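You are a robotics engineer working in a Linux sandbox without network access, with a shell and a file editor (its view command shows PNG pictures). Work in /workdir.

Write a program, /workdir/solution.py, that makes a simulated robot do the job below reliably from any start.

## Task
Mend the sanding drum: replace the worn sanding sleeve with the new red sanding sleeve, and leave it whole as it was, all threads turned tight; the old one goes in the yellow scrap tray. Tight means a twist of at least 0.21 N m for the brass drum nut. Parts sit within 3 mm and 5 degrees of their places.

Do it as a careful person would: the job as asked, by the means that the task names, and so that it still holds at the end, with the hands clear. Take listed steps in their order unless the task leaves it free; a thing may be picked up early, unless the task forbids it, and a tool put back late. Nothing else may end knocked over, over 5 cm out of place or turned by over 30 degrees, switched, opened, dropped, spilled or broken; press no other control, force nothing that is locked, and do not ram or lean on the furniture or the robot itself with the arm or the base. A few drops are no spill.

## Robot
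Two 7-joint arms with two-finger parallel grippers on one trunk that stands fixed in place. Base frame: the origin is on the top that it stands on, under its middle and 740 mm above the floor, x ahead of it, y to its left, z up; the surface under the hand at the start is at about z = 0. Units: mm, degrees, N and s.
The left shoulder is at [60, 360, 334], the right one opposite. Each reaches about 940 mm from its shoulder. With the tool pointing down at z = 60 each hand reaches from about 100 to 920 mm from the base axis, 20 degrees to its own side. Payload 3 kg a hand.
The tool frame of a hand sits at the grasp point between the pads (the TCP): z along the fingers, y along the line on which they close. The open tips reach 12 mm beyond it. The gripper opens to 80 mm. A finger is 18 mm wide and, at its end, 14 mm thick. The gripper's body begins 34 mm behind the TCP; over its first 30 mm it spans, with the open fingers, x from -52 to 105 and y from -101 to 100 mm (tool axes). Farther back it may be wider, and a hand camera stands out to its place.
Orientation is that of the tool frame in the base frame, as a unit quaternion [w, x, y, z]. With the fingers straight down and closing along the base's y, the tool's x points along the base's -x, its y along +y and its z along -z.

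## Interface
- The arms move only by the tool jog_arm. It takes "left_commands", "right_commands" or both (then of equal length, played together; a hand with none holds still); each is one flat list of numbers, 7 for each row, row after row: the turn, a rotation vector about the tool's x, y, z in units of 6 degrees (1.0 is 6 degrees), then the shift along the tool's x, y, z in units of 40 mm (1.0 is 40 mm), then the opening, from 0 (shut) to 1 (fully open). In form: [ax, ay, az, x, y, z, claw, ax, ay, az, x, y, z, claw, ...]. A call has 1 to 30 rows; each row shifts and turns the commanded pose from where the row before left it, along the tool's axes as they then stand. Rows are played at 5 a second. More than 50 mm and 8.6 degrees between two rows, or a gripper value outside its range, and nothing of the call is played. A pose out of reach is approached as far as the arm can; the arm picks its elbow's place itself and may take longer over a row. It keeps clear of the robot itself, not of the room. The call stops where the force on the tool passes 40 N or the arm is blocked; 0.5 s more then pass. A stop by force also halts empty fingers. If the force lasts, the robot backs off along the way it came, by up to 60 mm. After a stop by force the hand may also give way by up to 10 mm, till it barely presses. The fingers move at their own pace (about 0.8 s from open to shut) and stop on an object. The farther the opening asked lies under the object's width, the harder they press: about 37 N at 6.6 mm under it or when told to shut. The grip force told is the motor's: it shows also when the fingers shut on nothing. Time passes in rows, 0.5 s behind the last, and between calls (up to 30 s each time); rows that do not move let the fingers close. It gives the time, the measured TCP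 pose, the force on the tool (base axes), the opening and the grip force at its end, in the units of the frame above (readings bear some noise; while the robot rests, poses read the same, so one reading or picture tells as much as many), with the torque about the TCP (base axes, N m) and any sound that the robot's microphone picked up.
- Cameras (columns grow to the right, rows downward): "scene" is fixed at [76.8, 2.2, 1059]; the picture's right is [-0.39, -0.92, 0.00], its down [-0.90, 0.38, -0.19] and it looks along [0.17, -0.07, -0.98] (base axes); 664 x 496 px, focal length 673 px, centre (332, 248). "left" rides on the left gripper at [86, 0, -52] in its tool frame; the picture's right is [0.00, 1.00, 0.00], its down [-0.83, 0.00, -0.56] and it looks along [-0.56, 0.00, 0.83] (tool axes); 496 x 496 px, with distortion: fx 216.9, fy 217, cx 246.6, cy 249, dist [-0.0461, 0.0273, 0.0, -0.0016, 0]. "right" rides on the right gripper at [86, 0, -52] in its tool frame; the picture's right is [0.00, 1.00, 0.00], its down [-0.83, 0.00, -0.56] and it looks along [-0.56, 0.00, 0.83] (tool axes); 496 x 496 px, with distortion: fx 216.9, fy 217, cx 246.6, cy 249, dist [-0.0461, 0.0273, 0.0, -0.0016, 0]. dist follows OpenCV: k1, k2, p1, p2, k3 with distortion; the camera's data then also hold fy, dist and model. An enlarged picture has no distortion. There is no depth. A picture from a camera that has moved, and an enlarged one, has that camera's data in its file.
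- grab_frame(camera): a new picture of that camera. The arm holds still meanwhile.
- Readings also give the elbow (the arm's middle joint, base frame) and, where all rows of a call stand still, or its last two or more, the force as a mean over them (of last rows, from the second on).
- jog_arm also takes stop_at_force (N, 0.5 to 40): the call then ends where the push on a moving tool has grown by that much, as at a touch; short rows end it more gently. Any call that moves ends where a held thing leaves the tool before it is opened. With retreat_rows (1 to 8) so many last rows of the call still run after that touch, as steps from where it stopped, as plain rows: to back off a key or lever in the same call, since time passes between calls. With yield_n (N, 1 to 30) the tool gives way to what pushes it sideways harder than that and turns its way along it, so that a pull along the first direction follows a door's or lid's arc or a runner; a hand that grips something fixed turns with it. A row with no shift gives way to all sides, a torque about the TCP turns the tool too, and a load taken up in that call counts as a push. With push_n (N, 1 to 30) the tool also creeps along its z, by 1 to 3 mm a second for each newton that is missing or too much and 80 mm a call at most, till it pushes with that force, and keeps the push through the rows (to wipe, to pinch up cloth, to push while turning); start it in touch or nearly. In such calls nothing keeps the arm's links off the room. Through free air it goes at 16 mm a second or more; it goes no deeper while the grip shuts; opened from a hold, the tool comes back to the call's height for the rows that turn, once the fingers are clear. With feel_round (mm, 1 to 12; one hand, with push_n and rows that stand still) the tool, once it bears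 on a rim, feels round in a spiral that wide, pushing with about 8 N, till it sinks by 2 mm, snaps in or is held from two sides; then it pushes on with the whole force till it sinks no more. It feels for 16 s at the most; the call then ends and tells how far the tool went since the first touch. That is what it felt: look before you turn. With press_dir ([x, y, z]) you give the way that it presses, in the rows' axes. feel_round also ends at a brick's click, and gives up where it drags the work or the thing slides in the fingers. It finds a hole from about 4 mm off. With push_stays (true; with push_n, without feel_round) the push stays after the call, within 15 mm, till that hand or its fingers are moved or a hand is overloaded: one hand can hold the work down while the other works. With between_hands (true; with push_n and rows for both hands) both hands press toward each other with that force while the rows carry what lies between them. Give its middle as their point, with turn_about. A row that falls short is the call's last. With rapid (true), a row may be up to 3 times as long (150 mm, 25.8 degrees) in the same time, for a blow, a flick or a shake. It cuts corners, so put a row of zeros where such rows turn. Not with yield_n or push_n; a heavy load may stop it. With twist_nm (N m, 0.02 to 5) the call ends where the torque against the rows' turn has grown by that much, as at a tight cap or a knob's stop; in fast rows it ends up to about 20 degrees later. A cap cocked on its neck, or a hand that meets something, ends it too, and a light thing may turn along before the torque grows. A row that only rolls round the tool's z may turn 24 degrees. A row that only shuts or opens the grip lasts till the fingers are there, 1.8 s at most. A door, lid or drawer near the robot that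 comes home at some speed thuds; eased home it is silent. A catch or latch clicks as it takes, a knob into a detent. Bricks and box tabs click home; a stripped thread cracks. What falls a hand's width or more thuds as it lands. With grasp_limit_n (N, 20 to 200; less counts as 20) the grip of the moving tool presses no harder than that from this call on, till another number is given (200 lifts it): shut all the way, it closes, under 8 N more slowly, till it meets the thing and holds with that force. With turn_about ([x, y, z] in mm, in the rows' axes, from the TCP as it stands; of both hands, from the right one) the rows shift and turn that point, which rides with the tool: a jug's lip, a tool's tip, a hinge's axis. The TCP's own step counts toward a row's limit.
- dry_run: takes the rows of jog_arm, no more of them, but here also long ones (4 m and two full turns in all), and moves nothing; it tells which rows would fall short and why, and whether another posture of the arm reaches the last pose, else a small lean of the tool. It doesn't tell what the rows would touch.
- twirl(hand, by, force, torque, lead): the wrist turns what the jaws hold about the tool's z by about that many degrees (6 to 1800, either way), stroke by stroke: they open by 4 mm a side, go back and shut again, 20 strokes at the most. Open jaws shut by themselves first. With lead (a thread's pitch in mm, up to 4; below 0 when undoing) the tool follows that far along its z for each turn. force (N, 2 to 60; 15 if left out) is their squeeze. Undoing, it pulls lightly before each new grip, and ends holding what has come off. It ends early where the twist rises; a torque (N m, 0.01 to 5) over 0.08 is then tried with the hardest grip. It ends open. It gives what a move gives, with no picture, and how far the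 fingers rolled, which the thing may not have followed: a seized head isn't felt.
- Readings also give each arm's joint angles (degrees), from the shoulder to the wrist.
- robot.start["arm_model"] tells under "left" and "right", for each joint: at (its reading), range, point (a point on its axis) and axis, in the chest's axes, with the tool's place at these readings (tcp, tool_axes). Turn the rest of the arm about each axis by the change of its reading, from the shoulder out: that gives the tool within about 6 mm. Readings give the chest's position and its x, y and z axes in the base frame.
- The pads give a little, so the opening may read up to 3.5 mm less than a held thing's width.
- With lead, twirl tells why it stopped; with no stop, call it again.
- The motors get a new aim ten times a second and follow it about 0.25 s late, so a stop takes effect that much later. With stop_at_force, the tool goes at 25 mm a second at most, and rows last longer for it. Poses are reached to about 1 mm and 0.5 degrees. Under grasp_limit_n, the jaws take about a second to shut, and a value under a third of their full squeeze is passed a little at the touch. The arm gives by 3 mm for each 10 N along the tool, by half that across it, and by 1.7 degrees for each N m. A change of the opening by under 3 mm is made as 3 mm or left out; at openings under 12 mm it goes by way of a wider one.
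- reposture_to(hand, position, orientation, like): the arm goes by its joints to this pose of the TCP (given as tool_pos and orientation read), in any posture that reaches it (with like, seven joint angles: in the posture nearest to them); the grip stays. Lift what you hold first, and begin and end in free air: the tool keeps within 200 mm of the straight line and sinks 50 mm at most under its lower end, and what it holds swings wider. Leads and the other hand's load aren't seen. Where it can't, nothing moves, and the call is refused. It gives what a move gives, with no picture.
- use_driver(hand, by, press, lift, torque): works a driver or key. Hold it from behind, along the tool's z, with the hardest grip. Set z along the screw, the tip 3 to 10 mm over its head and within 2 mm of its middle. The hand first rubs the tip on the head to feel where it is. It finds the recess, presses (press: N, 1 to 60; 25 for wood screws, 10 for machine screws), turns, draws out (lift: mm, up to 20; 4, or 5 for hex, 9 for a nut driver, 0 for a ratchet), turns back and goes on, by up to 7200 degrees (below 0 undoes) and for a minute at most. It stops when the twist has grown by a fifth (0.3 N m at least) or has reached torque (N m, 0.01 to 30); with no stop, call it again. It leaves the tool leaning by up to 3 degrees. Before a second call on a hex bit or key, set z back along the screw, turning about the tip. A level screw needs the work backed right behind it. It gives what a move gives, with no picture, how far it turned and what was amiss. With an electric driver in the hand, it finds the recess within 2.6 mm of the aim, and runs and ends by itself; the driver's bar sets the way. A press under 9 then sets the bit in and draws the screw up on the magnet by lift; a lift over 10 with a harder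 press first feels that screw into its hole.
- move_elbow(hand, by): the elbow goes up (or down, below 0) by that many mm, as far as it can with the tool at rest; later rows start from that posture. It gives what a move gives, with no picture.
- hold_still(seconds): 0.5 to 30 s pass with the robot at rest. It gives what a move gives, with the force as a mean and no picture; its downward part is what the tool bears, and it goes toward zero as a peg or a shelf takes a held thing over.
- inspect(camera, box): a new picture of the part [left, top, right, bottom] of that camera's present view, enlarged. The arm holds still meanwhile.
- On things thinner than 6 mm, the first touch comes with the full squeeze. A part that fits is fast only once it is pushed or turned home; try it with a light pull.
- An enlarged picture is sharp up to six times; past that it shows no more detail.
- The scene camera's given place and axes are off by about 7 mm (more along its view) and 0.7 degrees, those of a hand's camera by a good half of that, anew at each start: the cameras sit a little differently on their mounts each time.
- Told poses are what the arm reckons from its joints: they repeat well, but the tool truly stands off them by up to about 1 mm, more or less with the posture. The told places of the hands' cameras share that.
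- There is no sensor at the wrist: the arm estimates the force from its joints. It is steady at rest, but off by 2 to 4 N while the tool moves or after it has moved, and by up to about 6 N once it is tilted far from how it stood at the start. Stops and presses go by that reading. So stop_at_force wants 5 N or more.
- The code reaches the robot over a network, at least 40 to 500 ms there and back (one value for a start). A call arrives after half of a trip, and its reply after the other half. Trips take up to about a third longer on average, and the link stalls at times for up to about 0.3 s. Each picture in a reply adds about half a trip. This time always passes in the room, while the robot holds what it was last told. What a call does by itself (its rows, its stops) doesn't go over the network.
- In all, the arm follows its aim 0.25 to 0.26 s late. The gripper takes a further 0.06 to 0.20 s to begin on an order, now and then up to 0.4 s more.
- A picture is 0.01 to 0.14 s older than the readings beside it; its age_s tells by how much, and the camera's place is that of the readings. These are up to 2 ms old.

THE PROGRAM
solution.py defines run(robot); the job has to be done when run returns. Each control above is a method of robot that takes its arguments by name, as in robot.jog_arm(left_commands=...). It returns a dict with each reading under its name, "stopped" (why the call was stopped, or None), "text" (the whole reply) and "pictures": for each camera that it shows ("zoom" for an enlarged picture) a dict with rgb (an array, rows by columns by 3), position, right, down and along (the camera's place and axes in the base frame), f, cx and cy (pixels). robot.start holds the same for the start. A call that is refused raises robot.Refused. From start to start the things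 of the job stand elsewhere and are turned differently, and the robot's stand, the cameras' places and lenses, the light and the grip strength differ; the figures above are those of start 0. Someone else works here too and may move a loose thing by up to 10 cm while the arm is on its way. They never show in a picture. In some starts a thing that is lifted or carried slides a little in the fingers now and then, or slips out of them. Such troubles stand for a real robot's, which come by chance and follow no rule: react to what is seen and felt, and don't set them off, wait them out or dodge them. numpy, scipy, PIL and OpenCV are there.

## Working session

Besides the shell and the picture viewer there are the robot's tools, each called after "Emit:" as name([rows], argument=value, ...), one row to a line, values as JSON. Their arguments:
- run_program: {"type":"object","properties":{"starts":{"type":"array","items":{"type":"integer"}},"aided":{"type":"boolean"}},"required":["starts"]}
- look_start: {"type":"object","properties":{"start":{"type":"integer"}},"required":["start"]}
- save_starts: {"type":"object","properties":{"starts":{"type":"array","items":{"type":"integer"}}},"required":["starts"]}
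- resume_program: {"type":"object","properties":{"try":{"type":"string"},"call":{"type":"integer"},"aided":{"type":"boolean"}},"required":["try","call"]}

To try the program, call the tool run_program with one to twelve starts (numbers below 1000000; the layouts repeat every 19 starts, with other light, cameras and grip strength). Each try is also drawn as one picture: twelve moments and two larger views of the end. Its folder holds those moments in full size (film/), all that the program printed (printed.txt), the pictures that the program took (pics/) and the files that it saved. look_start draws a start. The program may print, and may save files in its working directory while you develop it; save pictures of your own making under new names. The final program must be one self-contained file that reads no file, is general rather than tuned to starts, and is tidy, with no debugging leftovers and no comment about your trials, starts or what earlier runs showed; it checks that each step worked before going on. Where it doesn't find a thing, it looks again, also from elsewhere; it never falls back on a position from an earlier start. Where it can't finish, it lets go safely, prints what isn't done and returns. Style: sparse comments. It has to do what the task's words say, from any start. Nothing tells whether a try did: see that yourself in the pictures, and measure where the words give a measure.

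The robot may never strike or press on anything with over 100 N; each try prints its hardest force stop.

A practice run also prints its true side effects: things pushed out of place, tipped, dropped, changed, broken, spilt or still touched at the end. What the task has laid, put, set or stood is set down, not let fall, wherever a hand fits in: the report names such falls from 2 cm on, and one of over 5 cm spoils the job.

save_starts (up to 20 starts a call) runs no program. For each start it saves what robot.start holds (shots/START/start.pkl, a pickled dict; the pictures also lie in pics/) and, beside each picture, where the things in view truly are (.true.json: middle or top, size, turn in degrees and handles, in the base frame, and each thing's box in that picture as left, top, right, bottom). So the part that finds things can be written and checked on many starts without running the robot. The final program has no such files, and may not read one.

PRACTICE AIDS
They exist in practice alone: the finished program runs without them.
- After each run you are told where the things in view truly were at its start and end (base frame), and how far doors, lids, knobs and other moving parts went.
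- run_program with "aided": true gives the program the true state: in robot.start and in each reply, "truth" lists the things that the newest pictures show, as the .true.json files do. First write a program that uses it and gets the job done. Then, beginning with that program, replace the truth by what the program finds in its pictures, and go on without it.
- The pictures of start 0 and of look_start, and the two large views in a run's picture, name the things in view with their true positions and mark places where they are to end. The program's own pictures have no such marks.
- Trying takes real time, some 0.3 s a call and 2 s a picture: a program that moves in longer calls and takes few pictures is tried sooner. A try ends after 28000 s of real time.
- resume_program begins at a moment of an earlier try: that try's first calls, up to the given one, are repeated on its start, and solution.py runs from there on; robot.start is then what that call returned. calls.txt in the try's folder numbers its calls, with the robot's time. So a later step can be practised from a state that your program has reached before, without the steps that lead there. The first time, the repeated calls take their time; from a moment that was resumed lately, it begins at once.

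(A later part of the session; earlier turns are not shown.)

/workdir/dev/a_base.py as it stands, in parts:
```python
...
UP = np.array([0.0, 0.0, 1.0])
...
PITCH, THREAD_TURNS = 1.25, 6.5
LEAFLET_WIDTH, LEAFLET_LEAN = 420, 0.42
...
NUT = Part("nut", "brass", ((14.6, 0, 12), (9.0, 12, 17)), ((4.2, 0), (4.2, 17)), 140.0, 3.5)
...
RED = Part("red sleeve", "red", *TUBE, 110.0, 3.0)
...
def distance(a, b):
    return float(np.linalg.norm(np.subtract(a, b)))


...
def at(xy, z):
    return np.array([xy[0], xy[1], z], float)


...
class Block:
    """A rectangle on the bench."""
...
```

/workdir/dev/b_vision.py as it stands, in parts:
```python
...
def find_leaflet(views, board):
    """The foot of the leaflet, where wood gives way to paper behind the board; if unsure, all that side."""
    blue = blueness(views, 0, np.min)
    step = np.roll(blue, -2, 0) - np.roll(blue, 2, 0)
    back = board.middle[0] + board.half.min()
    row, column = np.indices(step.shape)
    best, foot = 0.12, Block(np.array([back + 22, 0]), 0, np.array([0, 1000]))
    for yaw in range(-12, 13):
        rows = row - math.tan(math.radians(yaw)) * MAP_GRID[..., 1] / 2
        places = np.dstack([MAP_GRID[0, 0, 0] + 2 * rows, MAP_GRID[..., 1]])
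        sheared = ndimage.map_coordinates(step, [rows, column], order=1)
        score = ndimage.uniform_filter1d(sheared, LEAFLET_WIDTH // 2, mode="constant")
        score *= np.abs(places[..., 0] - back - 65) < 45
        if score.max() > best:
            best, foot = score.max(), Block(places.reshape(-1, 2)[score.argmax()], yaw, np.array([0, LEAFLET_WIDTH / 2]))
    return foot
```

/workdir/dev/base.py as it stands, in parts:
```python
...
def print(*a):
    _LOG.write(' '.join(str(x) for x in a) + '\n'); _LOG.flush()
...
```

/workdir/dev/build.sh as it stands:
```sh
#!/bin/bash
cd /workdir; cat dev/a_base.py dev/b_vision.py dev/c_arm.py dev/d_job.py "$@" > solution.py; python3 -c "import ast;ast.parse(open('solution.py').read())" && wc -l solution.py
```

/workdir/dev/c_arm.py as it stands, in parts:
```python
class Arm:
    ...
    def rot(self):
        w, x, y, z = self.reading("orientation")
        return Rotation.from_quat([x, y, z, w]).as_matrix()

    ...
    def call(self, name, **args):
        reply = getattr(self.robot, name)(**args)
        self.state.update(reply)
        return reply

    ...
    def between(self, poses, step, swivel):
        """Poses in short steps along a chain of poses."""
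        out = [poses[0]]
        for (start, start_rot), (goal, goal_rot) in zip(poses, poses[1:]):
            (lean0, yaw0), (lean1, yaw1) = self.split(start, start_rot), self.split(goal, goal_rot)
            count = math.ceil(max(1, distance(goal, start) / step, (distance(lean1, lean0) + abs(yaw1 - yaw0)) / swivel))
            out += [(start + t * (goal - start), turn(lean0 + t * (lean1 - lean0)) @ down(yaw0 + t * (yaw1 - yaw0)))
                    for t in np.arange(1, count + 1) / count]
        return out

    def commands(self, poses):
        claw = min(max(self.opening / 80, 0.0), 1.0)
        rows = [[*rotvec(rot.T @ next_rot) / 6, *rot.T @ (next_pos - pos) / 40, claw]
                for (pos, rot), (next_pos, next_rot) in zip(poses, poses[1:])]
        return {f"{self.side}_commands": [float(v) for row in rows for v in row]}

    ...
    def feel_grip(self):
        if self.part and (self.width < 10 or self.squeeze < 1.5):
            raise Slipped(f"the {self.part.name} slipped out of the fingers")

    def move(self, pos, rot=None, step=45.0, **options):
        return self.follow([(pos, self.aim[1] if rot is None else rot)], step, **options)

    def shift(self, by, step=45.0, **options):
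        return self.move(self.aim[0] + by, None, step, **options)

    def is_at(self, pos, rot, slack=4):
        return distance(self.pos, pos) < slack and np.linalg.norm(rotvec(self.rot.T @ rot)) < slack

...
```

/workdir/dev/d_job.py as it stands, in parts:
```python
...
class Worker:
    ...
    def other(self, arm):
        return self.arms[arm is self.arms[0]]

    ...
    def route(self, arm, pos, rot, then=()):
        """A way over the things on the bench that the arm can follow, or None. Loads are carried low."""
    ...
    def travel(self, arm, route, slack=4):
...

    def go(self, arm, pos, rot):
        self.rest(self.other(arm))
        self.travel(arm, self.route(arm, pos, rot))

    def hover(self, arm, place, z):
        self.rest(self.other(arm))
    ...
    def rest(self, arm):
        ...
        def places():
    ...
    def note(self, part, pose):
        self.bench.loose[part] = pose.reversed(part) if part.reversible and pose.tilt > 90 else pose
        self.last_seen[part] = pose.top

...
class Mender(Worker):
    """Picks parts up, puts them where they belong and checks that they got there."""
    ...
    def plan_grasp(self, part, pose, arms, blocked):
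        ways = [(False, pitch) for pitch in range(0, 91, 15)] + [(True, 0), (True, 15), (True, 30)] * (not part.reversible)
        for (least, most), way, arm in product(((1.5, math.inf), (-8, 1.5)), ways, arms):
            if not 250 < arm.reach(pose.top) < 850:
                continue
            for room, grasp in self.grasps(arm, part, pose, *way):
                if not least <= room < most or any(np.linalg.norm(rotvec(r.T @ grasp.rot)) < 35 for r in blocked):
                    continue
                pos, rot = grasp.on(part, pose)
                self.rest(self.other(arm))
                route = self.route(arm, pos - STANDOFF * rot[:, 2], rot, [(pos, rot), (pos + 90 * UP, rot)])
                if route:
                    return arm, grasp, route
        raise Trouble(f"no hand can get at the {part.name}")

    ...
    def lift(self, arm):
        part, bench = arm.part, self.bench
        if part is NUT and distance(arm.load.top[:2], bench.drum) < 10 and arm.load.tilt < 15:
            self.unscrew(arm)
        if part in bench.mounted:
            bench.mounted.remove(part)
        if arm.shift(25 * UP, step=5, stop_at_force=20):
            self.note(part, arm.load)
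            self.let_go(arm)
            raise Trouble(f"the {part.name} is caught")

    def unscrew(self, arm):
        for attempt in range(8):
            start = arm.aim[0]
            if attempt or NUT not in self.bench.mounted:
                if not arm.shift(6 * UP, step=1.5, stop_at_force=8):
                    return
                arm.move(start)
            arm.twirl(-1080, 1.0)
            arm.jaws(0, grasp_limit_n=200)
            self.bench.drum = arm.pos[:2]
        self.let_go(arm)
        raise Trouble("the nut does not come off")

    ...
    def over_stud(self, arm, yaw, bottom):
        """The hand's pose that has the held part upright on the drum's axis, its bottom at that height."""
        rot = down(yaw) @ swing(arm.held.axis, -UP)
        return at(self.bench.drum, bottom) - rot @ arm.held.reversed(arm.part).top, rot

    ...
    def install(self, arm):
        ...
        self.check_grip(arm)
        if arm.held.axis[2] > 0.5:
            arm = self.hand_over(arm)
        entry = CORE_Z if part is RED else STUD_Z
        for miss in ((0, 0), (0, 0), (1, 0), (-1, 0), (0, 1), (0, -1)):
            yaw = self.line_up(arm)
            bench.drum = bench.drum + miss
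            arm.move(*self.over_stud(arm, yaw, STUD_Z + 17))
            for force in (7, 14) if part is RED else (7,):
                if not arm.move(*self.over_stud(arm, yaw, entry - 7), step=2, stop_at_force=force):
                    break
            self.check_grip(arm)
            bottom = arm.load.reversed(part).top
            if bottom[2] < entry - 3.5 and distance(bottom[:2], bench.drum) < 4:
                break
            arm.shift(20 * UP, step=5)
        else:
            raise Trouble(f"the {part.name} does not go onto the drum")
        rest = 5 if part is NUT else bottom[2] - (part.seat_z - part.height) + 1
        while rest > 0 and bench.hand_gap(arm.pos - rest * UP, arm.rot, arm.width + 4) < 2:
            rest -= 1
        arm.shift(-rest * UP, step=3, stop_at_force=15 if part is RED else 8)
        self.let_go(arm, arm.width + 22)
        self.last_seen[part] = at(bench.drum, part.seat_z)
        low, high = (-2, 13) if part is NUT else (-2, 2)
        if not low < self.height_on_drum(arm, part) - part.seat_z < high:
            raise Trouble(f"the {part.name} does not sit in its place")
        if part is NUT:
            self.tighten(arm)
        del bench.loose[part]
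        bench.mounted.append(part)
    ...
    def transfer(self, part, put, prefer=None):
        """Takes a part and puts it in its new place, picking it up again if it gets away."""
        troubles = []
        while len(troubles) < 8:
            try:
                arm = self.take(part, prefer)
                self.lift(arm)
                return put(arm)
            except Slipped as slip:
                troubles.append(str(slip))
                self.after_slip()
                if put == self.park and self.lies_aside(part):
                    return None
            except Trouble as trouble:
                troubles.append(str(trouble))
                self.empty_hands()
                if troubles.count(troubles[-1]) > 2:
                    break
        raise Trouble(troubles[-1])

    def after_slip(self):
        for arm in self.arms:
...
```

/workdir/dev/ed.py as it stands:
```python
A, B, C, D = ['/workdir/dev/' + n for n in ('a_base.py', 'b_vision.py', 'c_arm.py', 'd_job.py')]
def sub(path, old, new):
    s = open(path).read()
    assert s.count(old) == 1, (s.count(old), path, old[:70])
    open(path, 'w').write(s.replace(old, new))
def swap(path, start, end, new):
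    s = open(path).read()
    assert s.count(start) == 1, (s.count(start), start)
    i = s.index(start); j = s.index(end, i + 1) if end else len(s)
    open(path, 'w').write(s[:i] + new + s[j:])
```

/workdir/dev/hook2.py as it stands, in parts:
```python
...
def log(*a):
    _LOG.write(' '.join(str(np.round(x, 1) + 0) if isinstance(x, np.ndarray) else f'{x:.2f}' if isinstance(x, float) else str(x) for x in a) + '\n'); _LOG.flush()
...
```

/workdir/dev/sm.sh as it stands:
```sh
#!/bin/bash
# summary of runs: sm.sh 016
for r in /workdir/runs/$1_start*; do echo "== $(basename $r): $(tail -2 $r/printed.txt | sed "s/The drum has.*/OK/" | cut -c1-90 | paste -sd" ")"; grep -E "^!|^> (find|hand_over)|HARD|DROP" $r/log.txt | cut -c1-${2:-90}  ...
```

```bash
cd /workdir; grep -nE "examine|DROP|^!|^> (find|transfer)| look " runs/026_start12/log.txt | cut -c1-170 | head -70
```

```text
8:  S 3 examine red sleeve share 0.92 top [ 166.5 -246.4   47. ] tilt 21.00 err [ 1.5 -0.2 -9.3] truetilt 21
9:  S 4 examine blue sleeve share 0.98 top [ 352.4 -270.7   53.5] tilt 0.50 err [ 2.3 -0.6 -8.5] truetilt 0
41:> transfer nut  n 37 dry 13
74:  S 17 look nut share 0.96 top [347.3  88.4  29.3] tilt 0.20 err [ 0.3  0.4 -0.2] truetilt 0
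75:> transfer washer  n 66 dry 15
95:  S 22 look washer share 0.85 top [ 239.4 -145.7   23.6] tilt 0.50 err [ 0.4 -0.7 -0.4] truetilt 0
96:> transfer worn sleeve  n 82 dry 17
122:  S 28 look worn sleeve share 0.98 top [310.1 204.3  66.8] tilt 0.40 err [-0.8 -0.8  0.8] truetilt 0
125:> transfer red sleeve  n 106 dry 22
133:  S 30 look red sleeve share 0.86 top [ 165.8 -246.7   56.8] tilt 20.40 err [ 0.5 -0.6  0.4] truetilt 20
137:  S 31 look red sleeve share 0.86 top [ 166.  -247.    56.6] tilt 20.50 err [ 0.7 -0.8  0.2] truetilt 20
159:  S 36 look red sleeve share 0.96 top [319.9 -32.6 110.2] tilt 0.90 err [-0.1 -0.3  0.2] truetilt 0
160:> transfer washer  n 133 dry 387
165:  S 37 look washer share 0.84 top [ 239.3 -145.5   23.6] tilt 0.50 err [ 0.3 -0.5 -0.4] truetilt 0
175:  DROP washer at [290. -74. 179.]
178:! line_up Slipped the washer slipped out of the fingers
182:> find washer n 146 dry 389
185:  S 40 examine washer share 0.64 top [277.9 -90.2  30.1] tilt 21.00 err [-0.7 -1.5 -2.5] truetilt 22
186:  S 41 examine washer share 0.61 top [ 351.5 -301.1   22.6] tilt 179.80 err [  71.6 -214.1    1.6] truetilt 22
187:  S 42 examine washer share 0.82 top [315.4 -53.4  51.3] tilt 149.50 err [36.1 36.5 29.4] truetilt 22
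189:! plan_grasp Trouble no hand can get at the washer
191:! plan_grasp Trouble no hand can get at the washer
193:! plan_grasp Trouble no hand can get at the washer
194:! transfer Trouble no hand can get at the washer
```

```bash
cd /workdir; cat > /tmp/p.py <<'EOF'
exec(open('/workdir/dev/ed.py').read())
sub(C, """    def is_at(self, pos, rot, slack=4):""", """    def feel_in(self):
        \"\"\"Feels round for a hole while pressing lightly downward.\"\"\"
        way = [float(v) for v in self.rot.T @ -UP]
        self.call("jog_arm", **self.commands([self.aim] * 5), push_n=8, feel_round=3, press_dir=way)
        self.aim = self.pos, self.rot
        self.feel_grip()

    def is_at(self, pos, rot, slack=4):""")
sub(D, """            for force in (7, 14) if part is RED else (7,):
                if not arm.move(*self.over_stud(arm, yaw, entry - 7), step=2, stop_at_force=force):
                    break
""", """            entered = self.over_stud(arm, yaw, entry - 7)
            touched = arm.move(*entered, step=2, stop_at_force=7)
            if touched and part is RED:
                arm.move(*entered, step=2, stop_at_force=14)
            elif touched:
                arm.feel_in()
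""")
sub(D, """        rest = 5 if part is NUT else bottom[2] - (part.seat_z - part.height) + 1
""", """        rest = bottom[2] - (part.seat_z - part.height) + 1 - (THREAD_TURNS * PITCH - 1) * (part is NUT)
""")
sub(D, """        arm.shift(-rest * UP, step=3, stop_at_force=15 if part is RED else 8)
""", """        arm.shift(-max(rest, 0) * UP, step=3, stop_at_force=15 if part is RED else 8)
""")
sub(D, """                if troubles.count(troubles[-1]) > 2:
                    break
""", """                if troubles.count(troubles[-1]) > 2:
                    break
                if troubles.count(troubles[-1]) == 2:
                    self.bench.loose.pop(part, None)
""")
EOF
python3 /tmp/p.py; grep -n "self.go(\|\.go(" dev/d_job.py; awk 'length>120 {print FILENAME": "FNR": "length}' dev/a_base.py dev/b_vision.py dev/c_arm.py dev/d_job.py
cat > /tmp/cfg.py <<'EOF'
DROP_P, DROP_MAX, DROP_SEED = {'nut': .0, 'washer': .0, 'worn sleeve': .0, 'red sleeve': .0}, 2, 'b'
EOF
dev/build.sh dev/hook2.py
```

```text
239:                self.go(arm, at(drum, z) - aside * rot[:, 0], rot)
dev/b_vision.py: 369: 121
dev/c_arm.py: 85: 121
dev/d_job.py: 285: 123
1588 solution.py
```

```bash
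cd /workdir; cat > /tmp/p.py <<'EOF'
exec(open('/workdir/dev/ed.py').read())
sub(B, """            best, foot = score.max(), Block(places.reshape(-1, 2)[score.argmax()], yaw, np.array([0, LEAFLET_WIDTH / 2]))
""", """            best = score.max()
            foot = Block(places.reshape(-1, 2)[score.argmax()], yaw, np.array([0, LEAFLET_WIDTH / 2]))
""")
sub(C, """            count = math.ceil(max(1, distance(goal, start) / step, (distance(lean1, lean0) + abs(yaw1 - yaw0)) / swivel))
""", """            turning = distance(lean1, lean0) + abs(yaw1 - yaw0)
            count = math.ceil(max(1, distance(goal, start) / step, turning / swivel))
""")
sub(D, """        ways = [(False, pitch) for pitch in range(0, 91, 15)] + [(True, 0), (True, 15), (True, 30)] * (not part.reversible)
""", """        ways = [(False, pitch) for pitch in range(0, 91, 15)]
        if not part.reversible:
            ways += [(True, pitch) for pitch in (0, 15, 30)]
""")
sub(D, """    def go(self, arm, pos, rot):
        self.rest(self.other(arm))
        self.travel(arm, self.route(arm, pos, rot))

""", "")
sub(D, """                self.go(arm, at(drum, z) - aside * rot[:, 0], rot)
""", """                self.rest(self.other(arm))
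                self.travel(arm, self.route(arm, at(drum, z) - aside * rot[:, 0], rot))
""")
EOF
python3 /tmp/p.py
cat > dev/hook_miss.py <<'EOF'

import random
RNG2 = random.Random()
MISS = {}
_over = Mender.over_stud
def over_stud(self, arm, yaw, bottom):
    pos, rot = _over(self, arm, yaw, bottom)
    if arm.part is RED: return pos, rot
    if arm.part.name not in MISS:
        t = RNG2.random() * 6.283; r = RNG2.uniform(1.3, 2.6)
        MISS[arm.part.name] = np.array([r * math.cos(t), r * math.sin(t), 0]); log('  MISS', arm.part.name, MISS[arm.part.name])
    return pos + MISS[arm.part.name], rot
Mender.over_stud = over_stud
EOF
dev/build.sh dev/hook2.py dev/hook_miss.py
```

```text
1602 solution.py
```

Emit:
run_program(starts=[40,41,42,43,44,45,46,47], aided=true)

```text
start 40: the program ran to its end; ended at 706 s after 301 calls; force stops 0; side effects: none; picture: runs/028_start40/film.png
truly, at the start (base frame, mm): sanding drum middle [332.0, -27.0, 77.0], turned -104.0 degrees; new red sanding sleeve middle [175.0, -179.0, 33.0], turned 118.0 degrees; drum washer middle [335.0, -17.0, 117.0], turned -104.0 degrees; brass drum nut middle [335.0, -17.0, 131.0], turned -104.0 degrees; worn sanding sleeve middle [335.0, -17.0, 85.0], turned -104.0 degrees; yellow scrap tray top [310.0, 205.0, 16.0], turned -90.0 degrees; sanding drum leaflet middle [580.0, -5.0, 133.0], turned -99.0 degrees; blue sanding sleeve middle [350.0, -270.0, 37.0], turned -90.0 degrees; yellow scrap tray middle [310.0, 205.0, 27.0], turned -90.0 degrees
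truly, at the end (base frame, mm): sanding drum middle [332.0, -27.0, 77.0], turned -104.0 degrees; new red sanding sleeve middle [335.0, -16.0, 85.0], turned 117.0 degrees; drum washer middle [334.0, -16.0, 117.0], turned -24.0 degrees; brass drum nut middle [335.0, -17.0, 131.0], turned 138.0 degrees; worn sanding sleeve middle [310.0, 205.0, 41.0], turned -52.0 degrees; yellow scrap tray top [310.0, 205.0, 16.0], turned -90.0 degrees; blue sanding sleeve middle [350.0, -270.0, 37.0], turned -90.0 degrees; yellow scrap tray middle [310.0, 205.0, 27.0], turned -90.0 degrees
The drum has its red sleeve, the nut is tight and the worn sleeve is in the tray.

start 41: the program ran to its end; ended at 766 s after 255 calls; force stops 0; side effects: none; picture: runs/028_start41/film.png
truly, at the start (base frame, mm): sanding drum middle [320.0, -63.0, 77.0], turned -63.0 degrees; new red sanding sleeve middle [176.0, -122.0, 33.0], turned -118.0 degrees; drum washer middle [315.0, -54.0, 117.0], turned -63.0 degrees; brass drum nut middle [315.0, -54.0, 131.0], turned -63.0 degrees; worn sanding sleeve middle [315.0, -54.0, 85.0], turned -63.0 degrees; yellow scrap tray top [310.0, 205.0, 16.0], turned -90.0 degrees; sanding drum leaflet middle [566.0, 36.0, 133.0], turned -95.0 degrees; blue sanding sleeve middle [350.0, -270.0, 37.0], turned -90.0 degrees
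truly, at the end (base frame, mm): sanding drum middle [320.0, -63.0, 77.0], turned -63.0 degrees; new red sanding sleeve middle [315.0, -53.0, 85.0], turned -120.0 degrees; drum washer middle [315.0, -53.0, 117.0], turned -33.0 degrees; brass drum nut middle [315.0, -53.0, 131.0], turned 134.0 degrees; worn sanding sleeve middle [310.0, 206.0, 41.0], turned -11.0 degrees; yellow scrap tray top [310.0, 205.0, 16.0], turned -90.0 degrees; blue sanding sleeve middle [350.0, -270.0, 37.0], turned -90.0 degrees; yellow scrap tray middle [310.0, 205.0, 27.0], turned -90.0 degrees
The drum has its red sleeve, the nut is tight and the worn sleeve is in the tray.

start 42: the program ran to its end; ended at 708 s after 248 calls; force stops 0; side effects: none; picture: runs/028_start42/film.png
truly, at the start (base frame, mm): sanding drum middle [339.0, 1.0, 77.0], turned -105.0 degrees; new red sanding sleeve middle [289.0, -176.0, 37.0], turned 132.0 degrees; drum washer middle [342.0, 12.0, 117.0], turned -105.0 degrees; brass drum nut middle [342.0, 12.0, 131.0], turned -105.0 degrees; worn sanding sleeve middle [342.0, 12.0, 85.0], turned -105.0 degrees; yellow scrap tray top [310.0, 205.0, 16.0], turned -90.0 degrees; sanding drum leaflet middle [567.0, 119.0, 133.0], turned -86.0 degrees; blue sanding sleeve middle [350.0, -270.0, 37.0], turned -90.0 degrees; yellow scrap tray middle [310.0, 205.0, 27.0], turned -90.0 degrees
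truly, at the end (base frame, mm): sanding drum middle [339.0, 1.0, 77.0], turned -105.0 degrees; new red sanding sleeve middle [343.0, 12.0, 85.0], turned 138.0 degrees; drum washer middle [341.0, 12.0, 117.0], turned -74.0 degrees; brass drum nut middle [342.0, 12.0, 131.0], turned -174.0 degrees; worn sanding sleeve middle [310.0, 204.0, 41.0], turned -69.0 degrees; yellow scrap tray top [310.0, 205.0, 16.0], turned -90.0 degrees; blue sanding sleeve middle [350.0, -270.0, 37.0], turned -90.0 degrees; sanding drum leaflet middle [567.0, 119.0, 133.0], turned -86.0 degrees; yellow scrap tray middle [310.0, 205.0, 27.0], turned -90.0 degrees
The drum has its red sleeve, the nut is tight and the worn sleeve is in the tray.

start 43: the program ran to its end; ended at 719 s after 245 calls; force stops 0; side effects: none; picture: runs/028_start43/film.png
truly, at the start (base frame, mm): sanding drum middle [272.0, 34.0, 77.0], turned -87.0 degrees; new red sanding sleeve middle [273.0, -181.0, 37.0], turned -56.0 degrees; drum washer middle [271.0, 45.0, 117.0], turned -87.0 degrees; brass drum nut middle [271.0, 45.0, 131.0], turned -87.0 degrees; worn sanding sleeve middle [271.0, 45.0, 85.0], turned -87.0 degrees; yellow scrap tray top [310.0, 205.0, 16.0], turned -90.0 degrees; sanding drum leaflet middle [563.0, -17.0, 133.0], turned -88.0 degrees
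truly, at the end (base frame, mm): sanding drum middle [272.0, 33.0, 77.0], turned -87.0 degrees; new red sanding sleeve middle [272.0, 45.0, 85.0], turned -56.0 degrees; drum washer middle [272.0, 45.0, 117.0], turned -153.0 degrees; brass drum nut middle [272.0, 44.0, 131.0], turned -150.0 degrees; worn sanding sleeve middle [309.0, 206.0, 41.0], turned -51.0 degrees; yellow scrap tray top [310.0, 205.0, 16.0], turned -90.0 degrees; blue sanding sleeve middle [350.0, -270.0, 37.0], turned -90.0 degrees; yellow scrap tray middle [310.0, 205.0, 27.0], turned -90.0 degrees
The drum has its red sleeve, the nut is tight and the worn sleeve is in the tray.

start 44: the program ran to its end; ended at 675 s after 253 calls; force stops 0; side effects: none; picture: runs/028_start44/film.png
truly, at the start (base frame, mm): sanding drum middle [236.0, 44.0, 77.0], turned -114.0 degrees; new red sanding sleeve middle [236.0, -129.0, 37.0], turned 110.0 degrees; drum washer middle [241.0, 54.0, 117.0], turned -114.0 degrees; brass drum nut middle [241.0, 54.0, 131.0], turned -114.0 degrees; worn sanding sleeve middle [241.0, 54.0, 85.0], turned -114.0 degrees; yellow scrap tray top [260.0, 255.0, 16.0], turned -90.0 degrees; sanding drum leaflet middle [533.0, 109.0, 133.0], turned -85.0 degrees; blue sanding sleeve middle [300.0, -220.0, 37.0], turned -90.0 degrees; sanding drum board middle [260.0, 30.0, 6.0], turned -90.0 degrees
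truly, at the end (base frame, mm): sanding drum middle [236.0, 44.0, 77.0], turned -114.0 degrees; new red sanding sleeve middle [241.0, 54.0, 85.0], turned 112.0 degrees; drum washer middle [241.0, 54.0, 117.0], turned -144.0 degrees; brass drum nut middle [241.0, 54.0, 131.0], turned 164.0 degrees; worn sanding sleeve middle [261.0, 254.0, 41.0], turned -71.0 degrees; yellow scrap tray top [260.0, 255.0, 16.0], turned -90.0 degrees; sanding drum leaflet middle [533.0, 109.0, 133.0], turned -85.0 degrees; blue sanding sleeve middle [300.0, -220.0, 37.0], turned -90.0 degrees; yellow scrap tray middle [260.0, 255.0, 27.0], turned -90.0 degrees
The drum has its red sleeve, the nut is tight and the worn sleeve is in the tray.

start 45: the program ran to its end; ended at 780 s after 477 calls; force stops 0; side effects: none; picture: runs/028_start45/film.png
truly, at the start (base frame, mm): sanding drum middle [286.0, -111.0, 77.0], turned -74.0 degrees; new red sanding sleeve middle [151.0, -250.0, 37.0], turned -101.0 degrees; drum washer middle [283.0, -100.0, 117.0], turned -74.0 degrees; brass drum nut middle [283.0, -100.0, 131.0], turned -74.0 degrees; worn sanding sleeve middle [283.0, -100.0, 85.0], turned -74.0 degrees; yellow scrap tray top [260.0, 155.0, 16.0], turned -90.0 degrees; sanding drum leaflet middle [538.0, -144.0, 133.0], turned -94.0 degrees; blue sanding sleeve middle [300.0, -320.0, 37.0], turned -90.0 degrees
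truly, at the end (base frame, mm): sanding drum middle [285.0, -110.0, 77.0], turned -73.0 degrees; new red sanding sleeve middle [282.0, -99.0, 85.0], turned -101.0 degrees; drum washer middle [282.0, -99.0, 117.0], turned -171.0 degrees; brass drum nut middle [282.0, -99.0, 131.0], turned 156.0 degrees; worn sanding sleeve middle [259.0, 155.0, 41.0], turned -20.0 degrees; yellow scrap tray top [260.0, 155.0, 16.0], turned -90.0 degrees; sanding drum leaflet middle [538.0, -144.0, 133.0], turned -94.0 degrees; second window handle middle [778.0, 457.0, 637.0], turned to 0.0 degrees (shut 0.0, open 90.0); blue sanding sleeve middle [300.0, -320.0, 37.0], turned -90.0 degrees
truly, parts that move: second window handle turns from 0 (shut) to 90 (open) degrees: 0 at the start, 0 to 0 on the way, 0 at the end
The drum has its red sleeve, the nut is tight and the worn sleeve is in the tray.

start 46: the program ran to its end; ended at 746 s after 244 calls; force stops 1, the hardest at 40 N; side effects: none; picture: runs/028_start46/film.png
truly, at the start (base frame, mm): sanding drum middle [262.0, 48.0, 77.0], turned -77.0 degrees; new red sanding sleeve middle [126.0, -147.0, 34.0], turned 39.0 degrees; drum washer middle [260.0, 59.0, 117.0], turned -77.0 degrees; brass drum nut middle [260.0, 59.0, 131.0], turned -77.0 degrees; worn sanding sleeve middle [260.0, 59.0, 85.0], turned -77.0 degrees; yellow scrap tray top [260.0, 255.0, 16.0], turned -90.0 degrees; sanding drum leaflet middle [501.0, 66.0, 133.0], turned -89.0 degrees; yellow scrap tray middle [260.0, 255.0, 27.0], turned -90.0 degrees; blue sanding sleeve middle [300.0, -220.0, 37.0], turned -90.0 degrees
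truly, at the end (base frame, mm): sanding drum middle [262.0, 48.0, 77.0], turned -77.0 degrees; new red sanding sleeve middle [259.0, 59.0, 85.0], turned 37.0 degrees; drum washer middle [259.0, 58.0, 117.0], turned 156.0 degrees; brass drum nut middle [260.0, 59.0, 131.0], turned -151.0 degrees; worn sanding sleeve middle [260.0, 255.0, 41.0], turned -36.0 degrees; yellow scrap tray top [260.0, 255.0, 16.0], turned -90.0 degrees; blue sanding sleeve middle [300.0, -220.0, 37.0], turned -90.0 degrees; sanding drum leaflet middle [501.0, 66.0, 133.0], turned -89.0 degrees; yellow scrap tray middle [260.0, 255.0, 27.0], turned -90.0 degrees
The drum has its red sleeve, the nut is tight and the worn sleeve is in the tray.

start 47: the program ran to its end; ended at 749 s after 253 calls; force stops 0; side effects: none; picture: runs/028_start47/film.png
truly, at the start (base frame, mm): sanding drum middle [240.0, 45.0, 77.0], turned -105.0 degrees; new red sanding sleeve middle [176.0, -184.0, 37.0], turned 21.0 degrees; drum washer middle [243.0, 55.0, 117.0], turned -105.0 degrees; brass drum nut middle [243.0, 55.0, 131.0], turned -105.0 degrees; worn sanding sleeve middle [243.0, 55.0, 85.0], turned -105.0 degrees; yellow scrap tray top [259.0, 252.0, 16.0], turned -90.0 degrees; sanding drum leaflet middle [524.0, -61.0, 133.0], turned -87.0 degrees; blue sanding sleeve middle [302.0, -223.0, 37.0], turned -90.0 degrees
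truly, at the end (base frame, mm): sanding drum middle [239.0, 45.0, 77.0], turned -106.0 degrees; new red sanding sleeve middle [242.0, 55.0, 85.0], turned 22.0 degrees; drum washer middle [242.0, 56.0, 117.0], turned -99.0 degrees; brass drum nut middle [242.0, 55.0, 131.0], turned -123.0 degrees; worn sanding sleeve middle [258.0, 252.0, 41.0], turned -65.0 degrees; yellow scrap tray top [259.0, 252.0, 16.0], turned -90.0 degrees; blue sanding sleeve middle [302.0, -223.0, 37.0], turned -90.0 degrees; sanding drum leaflet middle [524.0, -61.0, 133.0], turned -87.0 degrees; yellow scrap tray middle [259.0, 252.0, 27.0], turned -90.0 degrees
The drum has its red sleeve, the nut is tight and the worn sleeve is in the tray.
```

```bash
cd /workdir; dev/sm.sh 028; for r in runs/028_start*; do echo "== $r"; grep -E "MISS|feel_roun|^> line_up" $r/log.txt | sed -e 's/press_dir=\[[^]]*\]//' -e 's/ E[-0-9,]* / /' -e 's/O\[.*R\[[^]]*\]t[0-9]*//'| cut -c1-250; done; grep -B8 -A8 HARD runs/028_start46/log.txt | cut -c1-400
```

```text
== 028_start40: OK

== 028_start41: OK

== 028_start42: OK
> find red sleeve; 
== 028_start43: OK

== 028_start44: OK
! lift Trouble the worn sleeve is caught; 
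== 028_start45: OK

== 028_start46: OK
 HARD stops so far: 1, the hardest at 40 N; 
== 028_start47: OK
! line_up Slipped the washer slipped out of the fingers; > find washer; 
== runs/028_start40
> line_up left n 116 dry 84
> line_up left n 137 dry 87
  MISS washer [ 1.6 -0.8  0. ]
  @453 l jog_a push_n=8 feel_roun=3  p [335.4 -16.3 126.2] F [-0.1  0.3  0.8] w 19.90 ff 44.00 N[240,52,21]t0 W[335,-16,117]t0  the left tool went since the first touch: [-1.1, 1.1, -30.0]|stopped in row 4 (left hand):
> line_up right n 160 dry 91
  MISS nut [1.4 2.  0. ]
  @488 r jog_a push_n=8 feel_roun=3  p [334.9 -16.6 143.3] F [-0.9  0.2  1.7] w 29.10 ff 44.70 N[335,-17,139]t0 W[334,-16,117]t0  the right tool went since the first touch: [-1.4, -2.6, -10.4]|stopped in row 4 (right han
== runs/028_start41
> line_up left n 122 dry 24
> line_up right n 144 dry 28
  MISS washer [1.9 0.  0. ]
  @502 r jog_a push_n=8 feel_roun=3  p [314.6 -53.6 126.4] F [-0.3 -0.5  1.8] w 21.10 ff 44.00 N[240,-253,21]t0 W[315,-54,117]t0  the right tool went since the first touch: [-2.5, -0.8, -30.1]|stopped in row 4 (right han
> line_up left n 169 dry 32
  MISS nut [-0.5 -1.7  0. ]
  @544 l jog_a push_n=8 feel_roun=3  p [315.  -53.5 143.4] F [0.2 0.5 1. ] w 29.40 ff 43.80 N[315,-53,139]t0 W[315,-53,117]t0  the left tool went since the first touch: [0.7, 2.2, -10.5]|stopped in row 4 (left hand): 
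== runs/028_start42
> line_up left n 124 dry 26
> line_up left n 145 dry 29
  MISS washer [ 1.7 -0.3  0. ]
  @459 l jog_a push_n=8 feel_roun=3  p [341.6  13.  126.3] F [-0.1  2.3  2.3] w 21.00 ff 44.20 N[241,51,21]t0 W[342,12,117]t0  the left tool went since the first touch: [-3.0, 1.6, -30.1]|stopped in row 4 (left hand):
> line_up right n 168 dry 33
  MISS nut [1.  2.1 0. ]
  @496 r jog_a push_n=8 feel_roun=3  p [342.8  12.1 144. ] F [ 3.8 -0.5 -1.3] w 28.60 ff 43.60 N[342,12,139]t0 W[341,12,117]t0  the right tool went since the first touch: [0.0, -2.4, -10.4]|stopped in row 4 (right hand
== runs/028_start43
> line_up left n 122 dry 25
> line_up left n 143 dry 28
  MISS washer [2.3 0.5 0. ]
  @460 l jog_a push_n=8 feel_roun=3  p [272.9  45.  127.7] F [-1.5  2.2  2.1] w 21.00 ff 43.90 N[384,-109,21]t0 W[272,45,117]t0  the left tool went since the first touch: [-1.0, -0.3, -30.2]|stopped in row 4 (left hand)
> line_up right n 167 dry 32
  MISS nut [ 0.4 -1.4  0. ]
  @502 r jog_a push_n=8 feel_roun=3  p [272.   45.2 143.7] F [ 0.1 -0.3  0. ] w 29.00 ff 44.10 N[271,44,139]t0 W[272,45,117]t0  the right tool went since the first touch: [-1.3, 0.2, -10.6]|stopped in row 4 (right hand
== runs/028_start44
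> line_up left n 129 dry 26
> line_up left n 149 dry 29
  MISS washer [ 0.6 -1.4  0. ]
  @431 l jog_a push_n=8 feel_roun=3  p [240.8  53.9 126.7] F [1.  1.  1.3] w 21.30 ff 34.10 N[329,-21,21]t0 W[241,54,117]t0  the left tool went since the first touch: [-0.4, 1.5, -29.6]|stopped in row 4 (left hand):
> line_up left n 170 dry 32
  MISS nut [ 1.6 -1.6  0. ]
  @461 l jog_a push_n=8 feel_roun=3  p [241.1  54.  143.7] F [1.2 0.4 2.9] w 28.90 ff 33.80 N[241,54,139]t0 W[242,54,117]t0  the left tool went since the first touch: [-1.9, 2.0, -10.6]|stopped in row 4 (left hand):
== runs/028_start45
> line_up left n 125 dry 241
> line_up right n 150 dry 245
  MISS washer [ 1.7 -1.   0. ]
  @514 r jog_a push_n=8 feel_roun=3  p [ 283.8 -100.5  126.8] F [ 0.  -1.3  0.5] w 20.90 ff 41.50 N[186,-3,21]t0 W[283,-100,117]t0  the right tool went since the first touch: [-1.5, -0.1, -30.0]|stopped in row 4 (right han
> line_up left n 174 dry 249
  MISS nut [-2.  1.  0.]
  @556 l jog_a push_n=8 feel_roun=3  p [281.6 -98.5 143.7] F [0.  0.7 0.5] w 28.90 ff 41.40 N[282,-100,139]t0 W[283,-99,117]t0  the left tool went since the first touch: [0.3, -0.2, 0.0]|stopped in row 4 (left hand): i
== runs/028_start46
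> line_up left n 122 dry 27
> line_up left n 141 dry 30
  MISS washer [ 1.2 -2.2  0. ]
  @482 l jog_a push_n=8 feel_roun=3  p [259.3  58.3 126.5] F [0.  1.  0.5] w 20.90 ff 43.50 N[222,-92,21]t0 W[259,58,117]t0  the left tool went since the first touch: [-1.8, 3.0, -29.9]|stopped in row 4 (left hand):
> line_up left n 162 dry 33
  MISS nut [-0.8  1.2  0. ]
  @517 l jog_a push_n=8 feel_roun=3  p [259.1  58.1 143.6] F [-0.8  1.   0. ] w 28.50 ff 42.70 N[260,59,139]t0 W[259,58,117]t0  the left tool went since the first touch: [1.7, -0.2, -10.5]|stopped in row 4 (left hand):
== runs/028_start47
> line_up left n 117 dry 24
> line_up left n 137 dry 27
  MISS washer [-1.2  1.9  0. ]
> line_up left n 151 dry 30
  @491 l jog_a push_n=8 feel_roun=3  p [241.7  56.2 126.3] F [-0.2 -1.   1.3] w 21.00 ff 43.70 N[312,-92,21]t0 W[242,56,117]t0  the left tool went since the first touch: [1.0, -1.1, -30.1]|stopped in row 4 (left hand):
> line_up left n 171 dry 33
  MISS nut [-0.2  1.6  0. ]
  @523 l jog_a push_n=8 feel_roun=3  p [242.5  56.  143.6] F [-0.5 -1.3  1.2] w 29.30 ff 43.70 N[242,55,139]t0 W[242,56,117]t0  the left tool went since the first touch: [0.0, -2.0, -10.5]|stopped in row 4 (left hand):
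> line_up left n 141 dry 30
  MISS washer [ 1.2 -2.2  0. ]
  @469 l jog_a p [279.4 -36.4 129.1] F [-0.1  0.3  0.1] w 21.30 ff 42.70 E150,278,637 N[222,-92,21]t0 W[279,-36,120]t0 O[260,255,41]t0 R[259,59,85]t0 
  @471 l jog_a p [260.7  55.8 177.7] F [ 0.2 -1.5 -0.1] w 21.30 ff 43.30 E-1,322,653 N[222,-92,21]t0 W[260,56,168]t1 O[260,255,41]t0 R[259,59,85]t0 
  S 38 check_grip washer share 0.94 top [260.6  56.  174.8] tilt 0.40 err [0.6 0.  0.8] truetilt 1
  S 39 look_at_drum drum share 0.82 top [259.7  58.1 141. ] tilt 0.00
  @473 l jog_a p [261.1  55.5 173. ] F [-0.4  0.1  1.1] w 21.30 ff 42.90 E4,319,653 N[222,-92,21]t0 W[260,56,164]t1 O[260,255,41]t0 R[259,59,85]t0 
  @476 l jog_a stop_at_f=7 p [261.1  55.4 156.3] F [-1.1  0.2  2.4] w 21.30 ff 43.40 E21,311,655 N[222,-92,21]t0 W[261,55,147]t0 O[260,255,41]t0 R[259,59,85]t0 stopped in row 12 (left hand): the force on the tool changed by as much as was asked; the 
  HARD stops so far: 1, the hardest at 40 N
  @482 l jog_a push_n=8 feel_roun=3 press_dir=[-0.004873237802401809, -0.006345611785393489, 0.9999679918699349] p [259.3  58.3 126.5] F [0.  1.  0.5] w 20.90 ff 43.50 E57,299,654 N[222,-92,21]t0 W[259,58,117]t0 O[260,255,41]t0 R[259,59,85]t0 the left tool went since the first touch: [-1.8, 3.0, -29.9]|stopped in row 4 (left hand):
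  S 40 check_grip washer share 0.91 top [259.3  58.5 123.6] tilt 0.30 err [0.2 0.5 0.6] truetilt 0
  @484 l jog_a stop_at_f=8 p [259.4  58.1 126.4] F [-0.7  1.5  4.1] w 20.90 ff 42.60 E57,299,654 N[222,-92,21]t0 W[259,58,117]t0 O[260,255,41]t0 R[259,59,85]t0 
  @486 l jog_a p [259.3  58.1 126.5] F [-0.4 -0.2  0.8] w 42.90 ff 0.00 E57,299,654 N[222,-92,21]t0 W[259,58,117]t0 O[260,255,41]t0 R[259,59,85]t0 
  @487 l jog_a p [259.5  58.3 169.6] F [-2.3 -0.4 -0.3] w 42.90 ff 0.10 E4,321,652 N[222,-92,21]t0 W[259,58,117]t0 O[260,255,41]t0 R[259,59,85]t0 
  @490 l jog_a p [259.9  57.8 185. ] F [-2.  -0.3  0.3] w 42.90 ff 0.00 E0,335,653 N[222,-92,21]t0 W[259,58,117]t0 O[260,255,41]t0 R[259,59,85]t0 
  S 41 look washer share 0.85 top [259.3  57.8 123. ] tilt 0.50 err [ 0.3 -0.2  0. ] truetilt 0
> transfer nut  n 154 dry 32
```

```bash
cd /workdir; grep -B16 -A26 "is caught" runs/028_start44/log.txt | sed -e 's/ E[-0-9,]* / /' -e 's/N\[[^]]*\]t[0-9]* W\[[^]]*\]t[0-9]*//' -e 's/R\[[^]]*\]t[0-9]*//'| cut -c1-230
```

```text
  S 22 look washer share 0.91 top [328.9 -92.6  22.8] tilt 0.40 err [-1.2 -0.6 -1.2] truetilt 0
> transfer worn sleeve  n 86 dry 17
> plan_grasp worn sleeve  n 86 dry 17
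  @325 l jog_a p [392.7 109.1 218. ] F [ 1.7 -0.5  0.1] w 36.90 ff 0.00  O[241,54,85]t0  
  @328 l jog_a p [471.2 359.4 400. ] F [ 1.3 -1.  -0.6] w 36.90 ff 0.10  O[241,54,85]t0  
  PLAN right lean/yaw [0. 0. 0.] 105.00 axis [ 0.  0. -1.] depth 0.00 open 76.00 route 10
  @330 r jog_a p [ 355.9 -153.2  276.2] F [-0.1 -0.8 -0.8] w 76.00 ff 0.10  O[241,54,85]t0  
  @332 r jog_a p [241.1  53.6 153.8] F [-0.4 -0.6  0.1] w 76.00 ff 0.10  O[241,54,85]t0  
  S 23 look_at_drum drum share 0.84 top [240.9  54.6 141.7] tilt 0.00
  @333 r jog_a p [241.1  54.8 145.3] F [ 0.   1.2 -0.1] w 76.00 ff 0.10  O[241,54,85]t0  
  @336 r jog_a stop_at_f=8 p [241.8  54.9 109.5] F [-0.9  0.5  1. ] w 76.00 ff 0.10  O[241,54,85]t0  
  @337 r jog_a grasp_lim=22 p [241.5  54.8 109.4] F [-0.3 -0.8  1.5] w 52.80 ff 19.80  O[242,54,85]t0  
> lift right n 94 dry 19
  @339 r jog_a stop_at_f=20 p [240.8  53.7 128.3] F [-1.1 -0.5  3.1] w 51.30 ff 18.50  O[241,54,99]t0  stopped in row 5 (right hand): the force on the tool changed by as much as was asked; the 
  @341 r jog_a p [240.8  53.6 128. ] F [ 0.2  0.1 -0.3] w 67.30 ff 0.10  O[241,53,85]t0  
  @342 r jog_a p [241.5  55.  172.3] F [-0.2  0.3 -1.3] w 67.30 ff 0.10  O[241,53,85]t0  
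! lift Trouble the worn sleeve is caught
> plan_grasp worn sleeve  n 97 dry 19
  PLAN right lean/yaw [-0.2 -0.1  0. ] 115.69 axis [ 0.  0. -1.] depth 0.00 open 76.00 route 3
  @344 r jog_a p [240.4  54.5 172.8] F [0.8 0.  0.5] w 76.40 ff 0.10  O[241,53,85]t0  
  S 24 look worn sleeve share 0.96 top [240.5  54.1 109.8] tilt 0.50 err [-0.4  1.  -0.2] truetilt 0
> plan_grasp worn sleeve  n 99 dry 20
  PLAN right lean/yaw [-0.4 -0.2  0. ] 105.44 axis [ 0.  0. -1.] depth 0.00 open 76.00 route 3
  @345 r jog_a p [240.5  55.3 154. ] F [0.3 0.2 1.7] w 76.40 ff 0.00  O[241,53,85]t0  
  S 25 look worn sleeve share 0.95 top [240.6  54.3 110. ] tilt 0.50 err [-0.3  1.   0. ] truetilt 0
  @346 r jog_a p [240.5  54.5 145.6] F [-0.1  0.  -0.3] w 76.40 ff 0.10  O[241,53,85]t0  
  @349 r jog_a stop_at_f=8 p [240.2  54.5 109.5] F [-0.3  1.8  1. ] w 76.40 ff 0.00  O[241,53,85]t0  
  @351 r jog_a grasp_lim=22 p [240.2  54.6 109.4] F [-0.2  1.6  0.9] w 52.80 ff 19.30  O[241,53,85]t0  
> lift right n 104 dry 21
  @352 r jog_a stop_at_f=20 p [240.9  54.7 134.1] F [-0.2  0.5 -0.9] w 52.80 ff 19.20  O[241,54,110]t0  
> look_at_tray right n 105 dry 21
  @354 r jog_a p [247.6 142.1 164.8] F [-0.7 -0.4  0.6] w 52.80 ff 19.90  O[248,141,141]t1  
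  @356 r jog_a p [255.7 252.6 139.2] F [ 0.   1.1 -0.8] w 52.80 ff 19.70  O[256,252,115]t1  
> set_down right  n 108 dry 22
  S 27 check_grip worn sleeve share 0.96 top [256.  251.8 140.4] tilt 0.40 err [-0.1  0.   0.4] truetilt 1
  @359 r jog_a p [259.2 255.9 120.4] F [-0.2  1.1  0.4] w 52.80 ff 20.00  O[260,255,96]t0  
  S 28 check_grip worn sleeve share 0.94 top [259.8 255.4 121.6] tilt 0.10 err [-0.1  0.4  0.6] truetilt 0
  @363 r jog_a stop_at_f=6 p [259.5 255.2  68.5] F [0.1 0.3 0.2] w 52.80 ff 18.80  O[260,255,44]t0  
  @364 r jog_a stop_at_f=6 p [259.6 255.7  65.4] F [-0.3 -0.4  2.1] w 52.80 ff 19.50  O[261,255,41]t0  stopped in row 7 (right hand): the force on the tool changed by as much as was asked; the 
  S 29 check_grip worn sleeve share 0.97 top [260.2 255.2  66.6] tilt 0.40 err [-0.6  0.1  0.6] truetilt 0
  @366 r jog_a p [259.9 254.8  65.2] F [-0.2  0.8  0.5] w 68.80 ff 0.00  O[261,254,41]t0  
  @367 r jog_a p [259.5 255.1 110.3] F [ 0.5  0.8 -0.6] w 68.80 ff 0.00  O[261,254,41]t0  
  S 30 look worn sleeve share 0.99 top [260.6 254.3  66.4] tilt 0.40 err [-0.3  0.2  0.4] truetilt 0
```

```bash
cd /workdir; cat > /tmp/p.py <<'EOF'
exec(open('/workdir/dev/ed.py').read())
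sub(D, """        if arm.shift(25 * UP, step=5, stop_at_force=20):
            self.note(part, arm.load)
""", """        start = arm.aim[0]
        if arm.shift(25 * UP, step=5, stop_at_force=20):
            arm.move(start, step=3, stop_at_force=8)
            self.note(part, arm.load)
""")
EOF
python3 /tmp/p.py; dev/build.sh; python3 - <<'EOF'
import ast, re, collections
s = open('/workdir/solution.py').read()
t = ast.parse(s)
names = collections.Counter(re.findall(r'[A-Za-z_]\w*', s))
for n in ast.walk(t):
    if isinstance(n, (ast.FunctionDef, ast.ClassDef)) and names[n.name] < 2: print('unused def', n.name)
    if isinstance(n, ast.Name) and isinstance(n.ctx, ast.Store) and names[n.id] < 2: print('unused name', n.id)
    if isinstance(n, ast.FunctionDef):
        used = {m.id for m in ast.walk(n) if isinstance(m, ast.Name) and isinstance(m.ctx, ast.Load)}
        for a in n.args.args:
            if a.arg not in used and a.arg != 'self': print('unused arg', n.name, a.arg)
        for m in ast.walk(n):
            if isinstance(m, ast.Name) and isinstance(m.ctx, ast.Store) and m.id not in used and m.id != '_': print('unused local', n.name, m.id)
EOF
grep -n "^class Arm" -B4 solution.py; grep -n "^SURE" -B4 solution.py; grep -n "^# Hue" -B4 solution.py; grep -n "#" solution.py
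```

```text
1519 solution.py
558-            foot = Block(places.reshape(-1, 2)[score.argmax()], yaw, np.array([0, LEAFLET_WIDTH / 2]))
559-    return foot
560-
561-
562:class Arm:
797-        hull_gap = part_gap(body, self.DRUM_HULL, upright(self.drum, STUD_Z))
798-        return min(self.gap(points[len(body):], ignore), self.gap(body, ignore) - 3, hull_gap)
799-
800-
801:SURE, CERTAIN = 0.62, 0.78  # shares of an outline from which a fit is believed, and ends a search
185-                       box_points((36, 105), (-22, 22), (-80, -34), 15),
186-                       box_points((-50, 50), (-50, 50), (-260, -110), 30)])
187-
188-
189:# Hue from, hue to (degrees), least and most saturation.
15:# Sizes of the kit in mm; heights are above the bench.
21:# The vice as blocks: offset from the drum (taken both ways), half sizes, height.
40:    cylinders: tuple  # radius, upper depth, lower depth
41:    bores: tuple = ()  # radius, depth
42:    seat_z: float = 0.0  # of the top face when the part is on the drum
189:# Hue from, hue to (degrees), least and most saturation.
363:    share: float  # of the outline that the picture bears out
571:        self.part = self.held = None  # what the hand holds, and its pose in the tool frame
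671:            # Rows start from the commanded pose, which the readings only scatter about.
801:SURE, CERTAIN = 0.62, 0.78  # shares of an outline from which a fit is believed, and ends a search
808:    axis: np.ndarray  # of the gripped end of the part, in the tool frame
```

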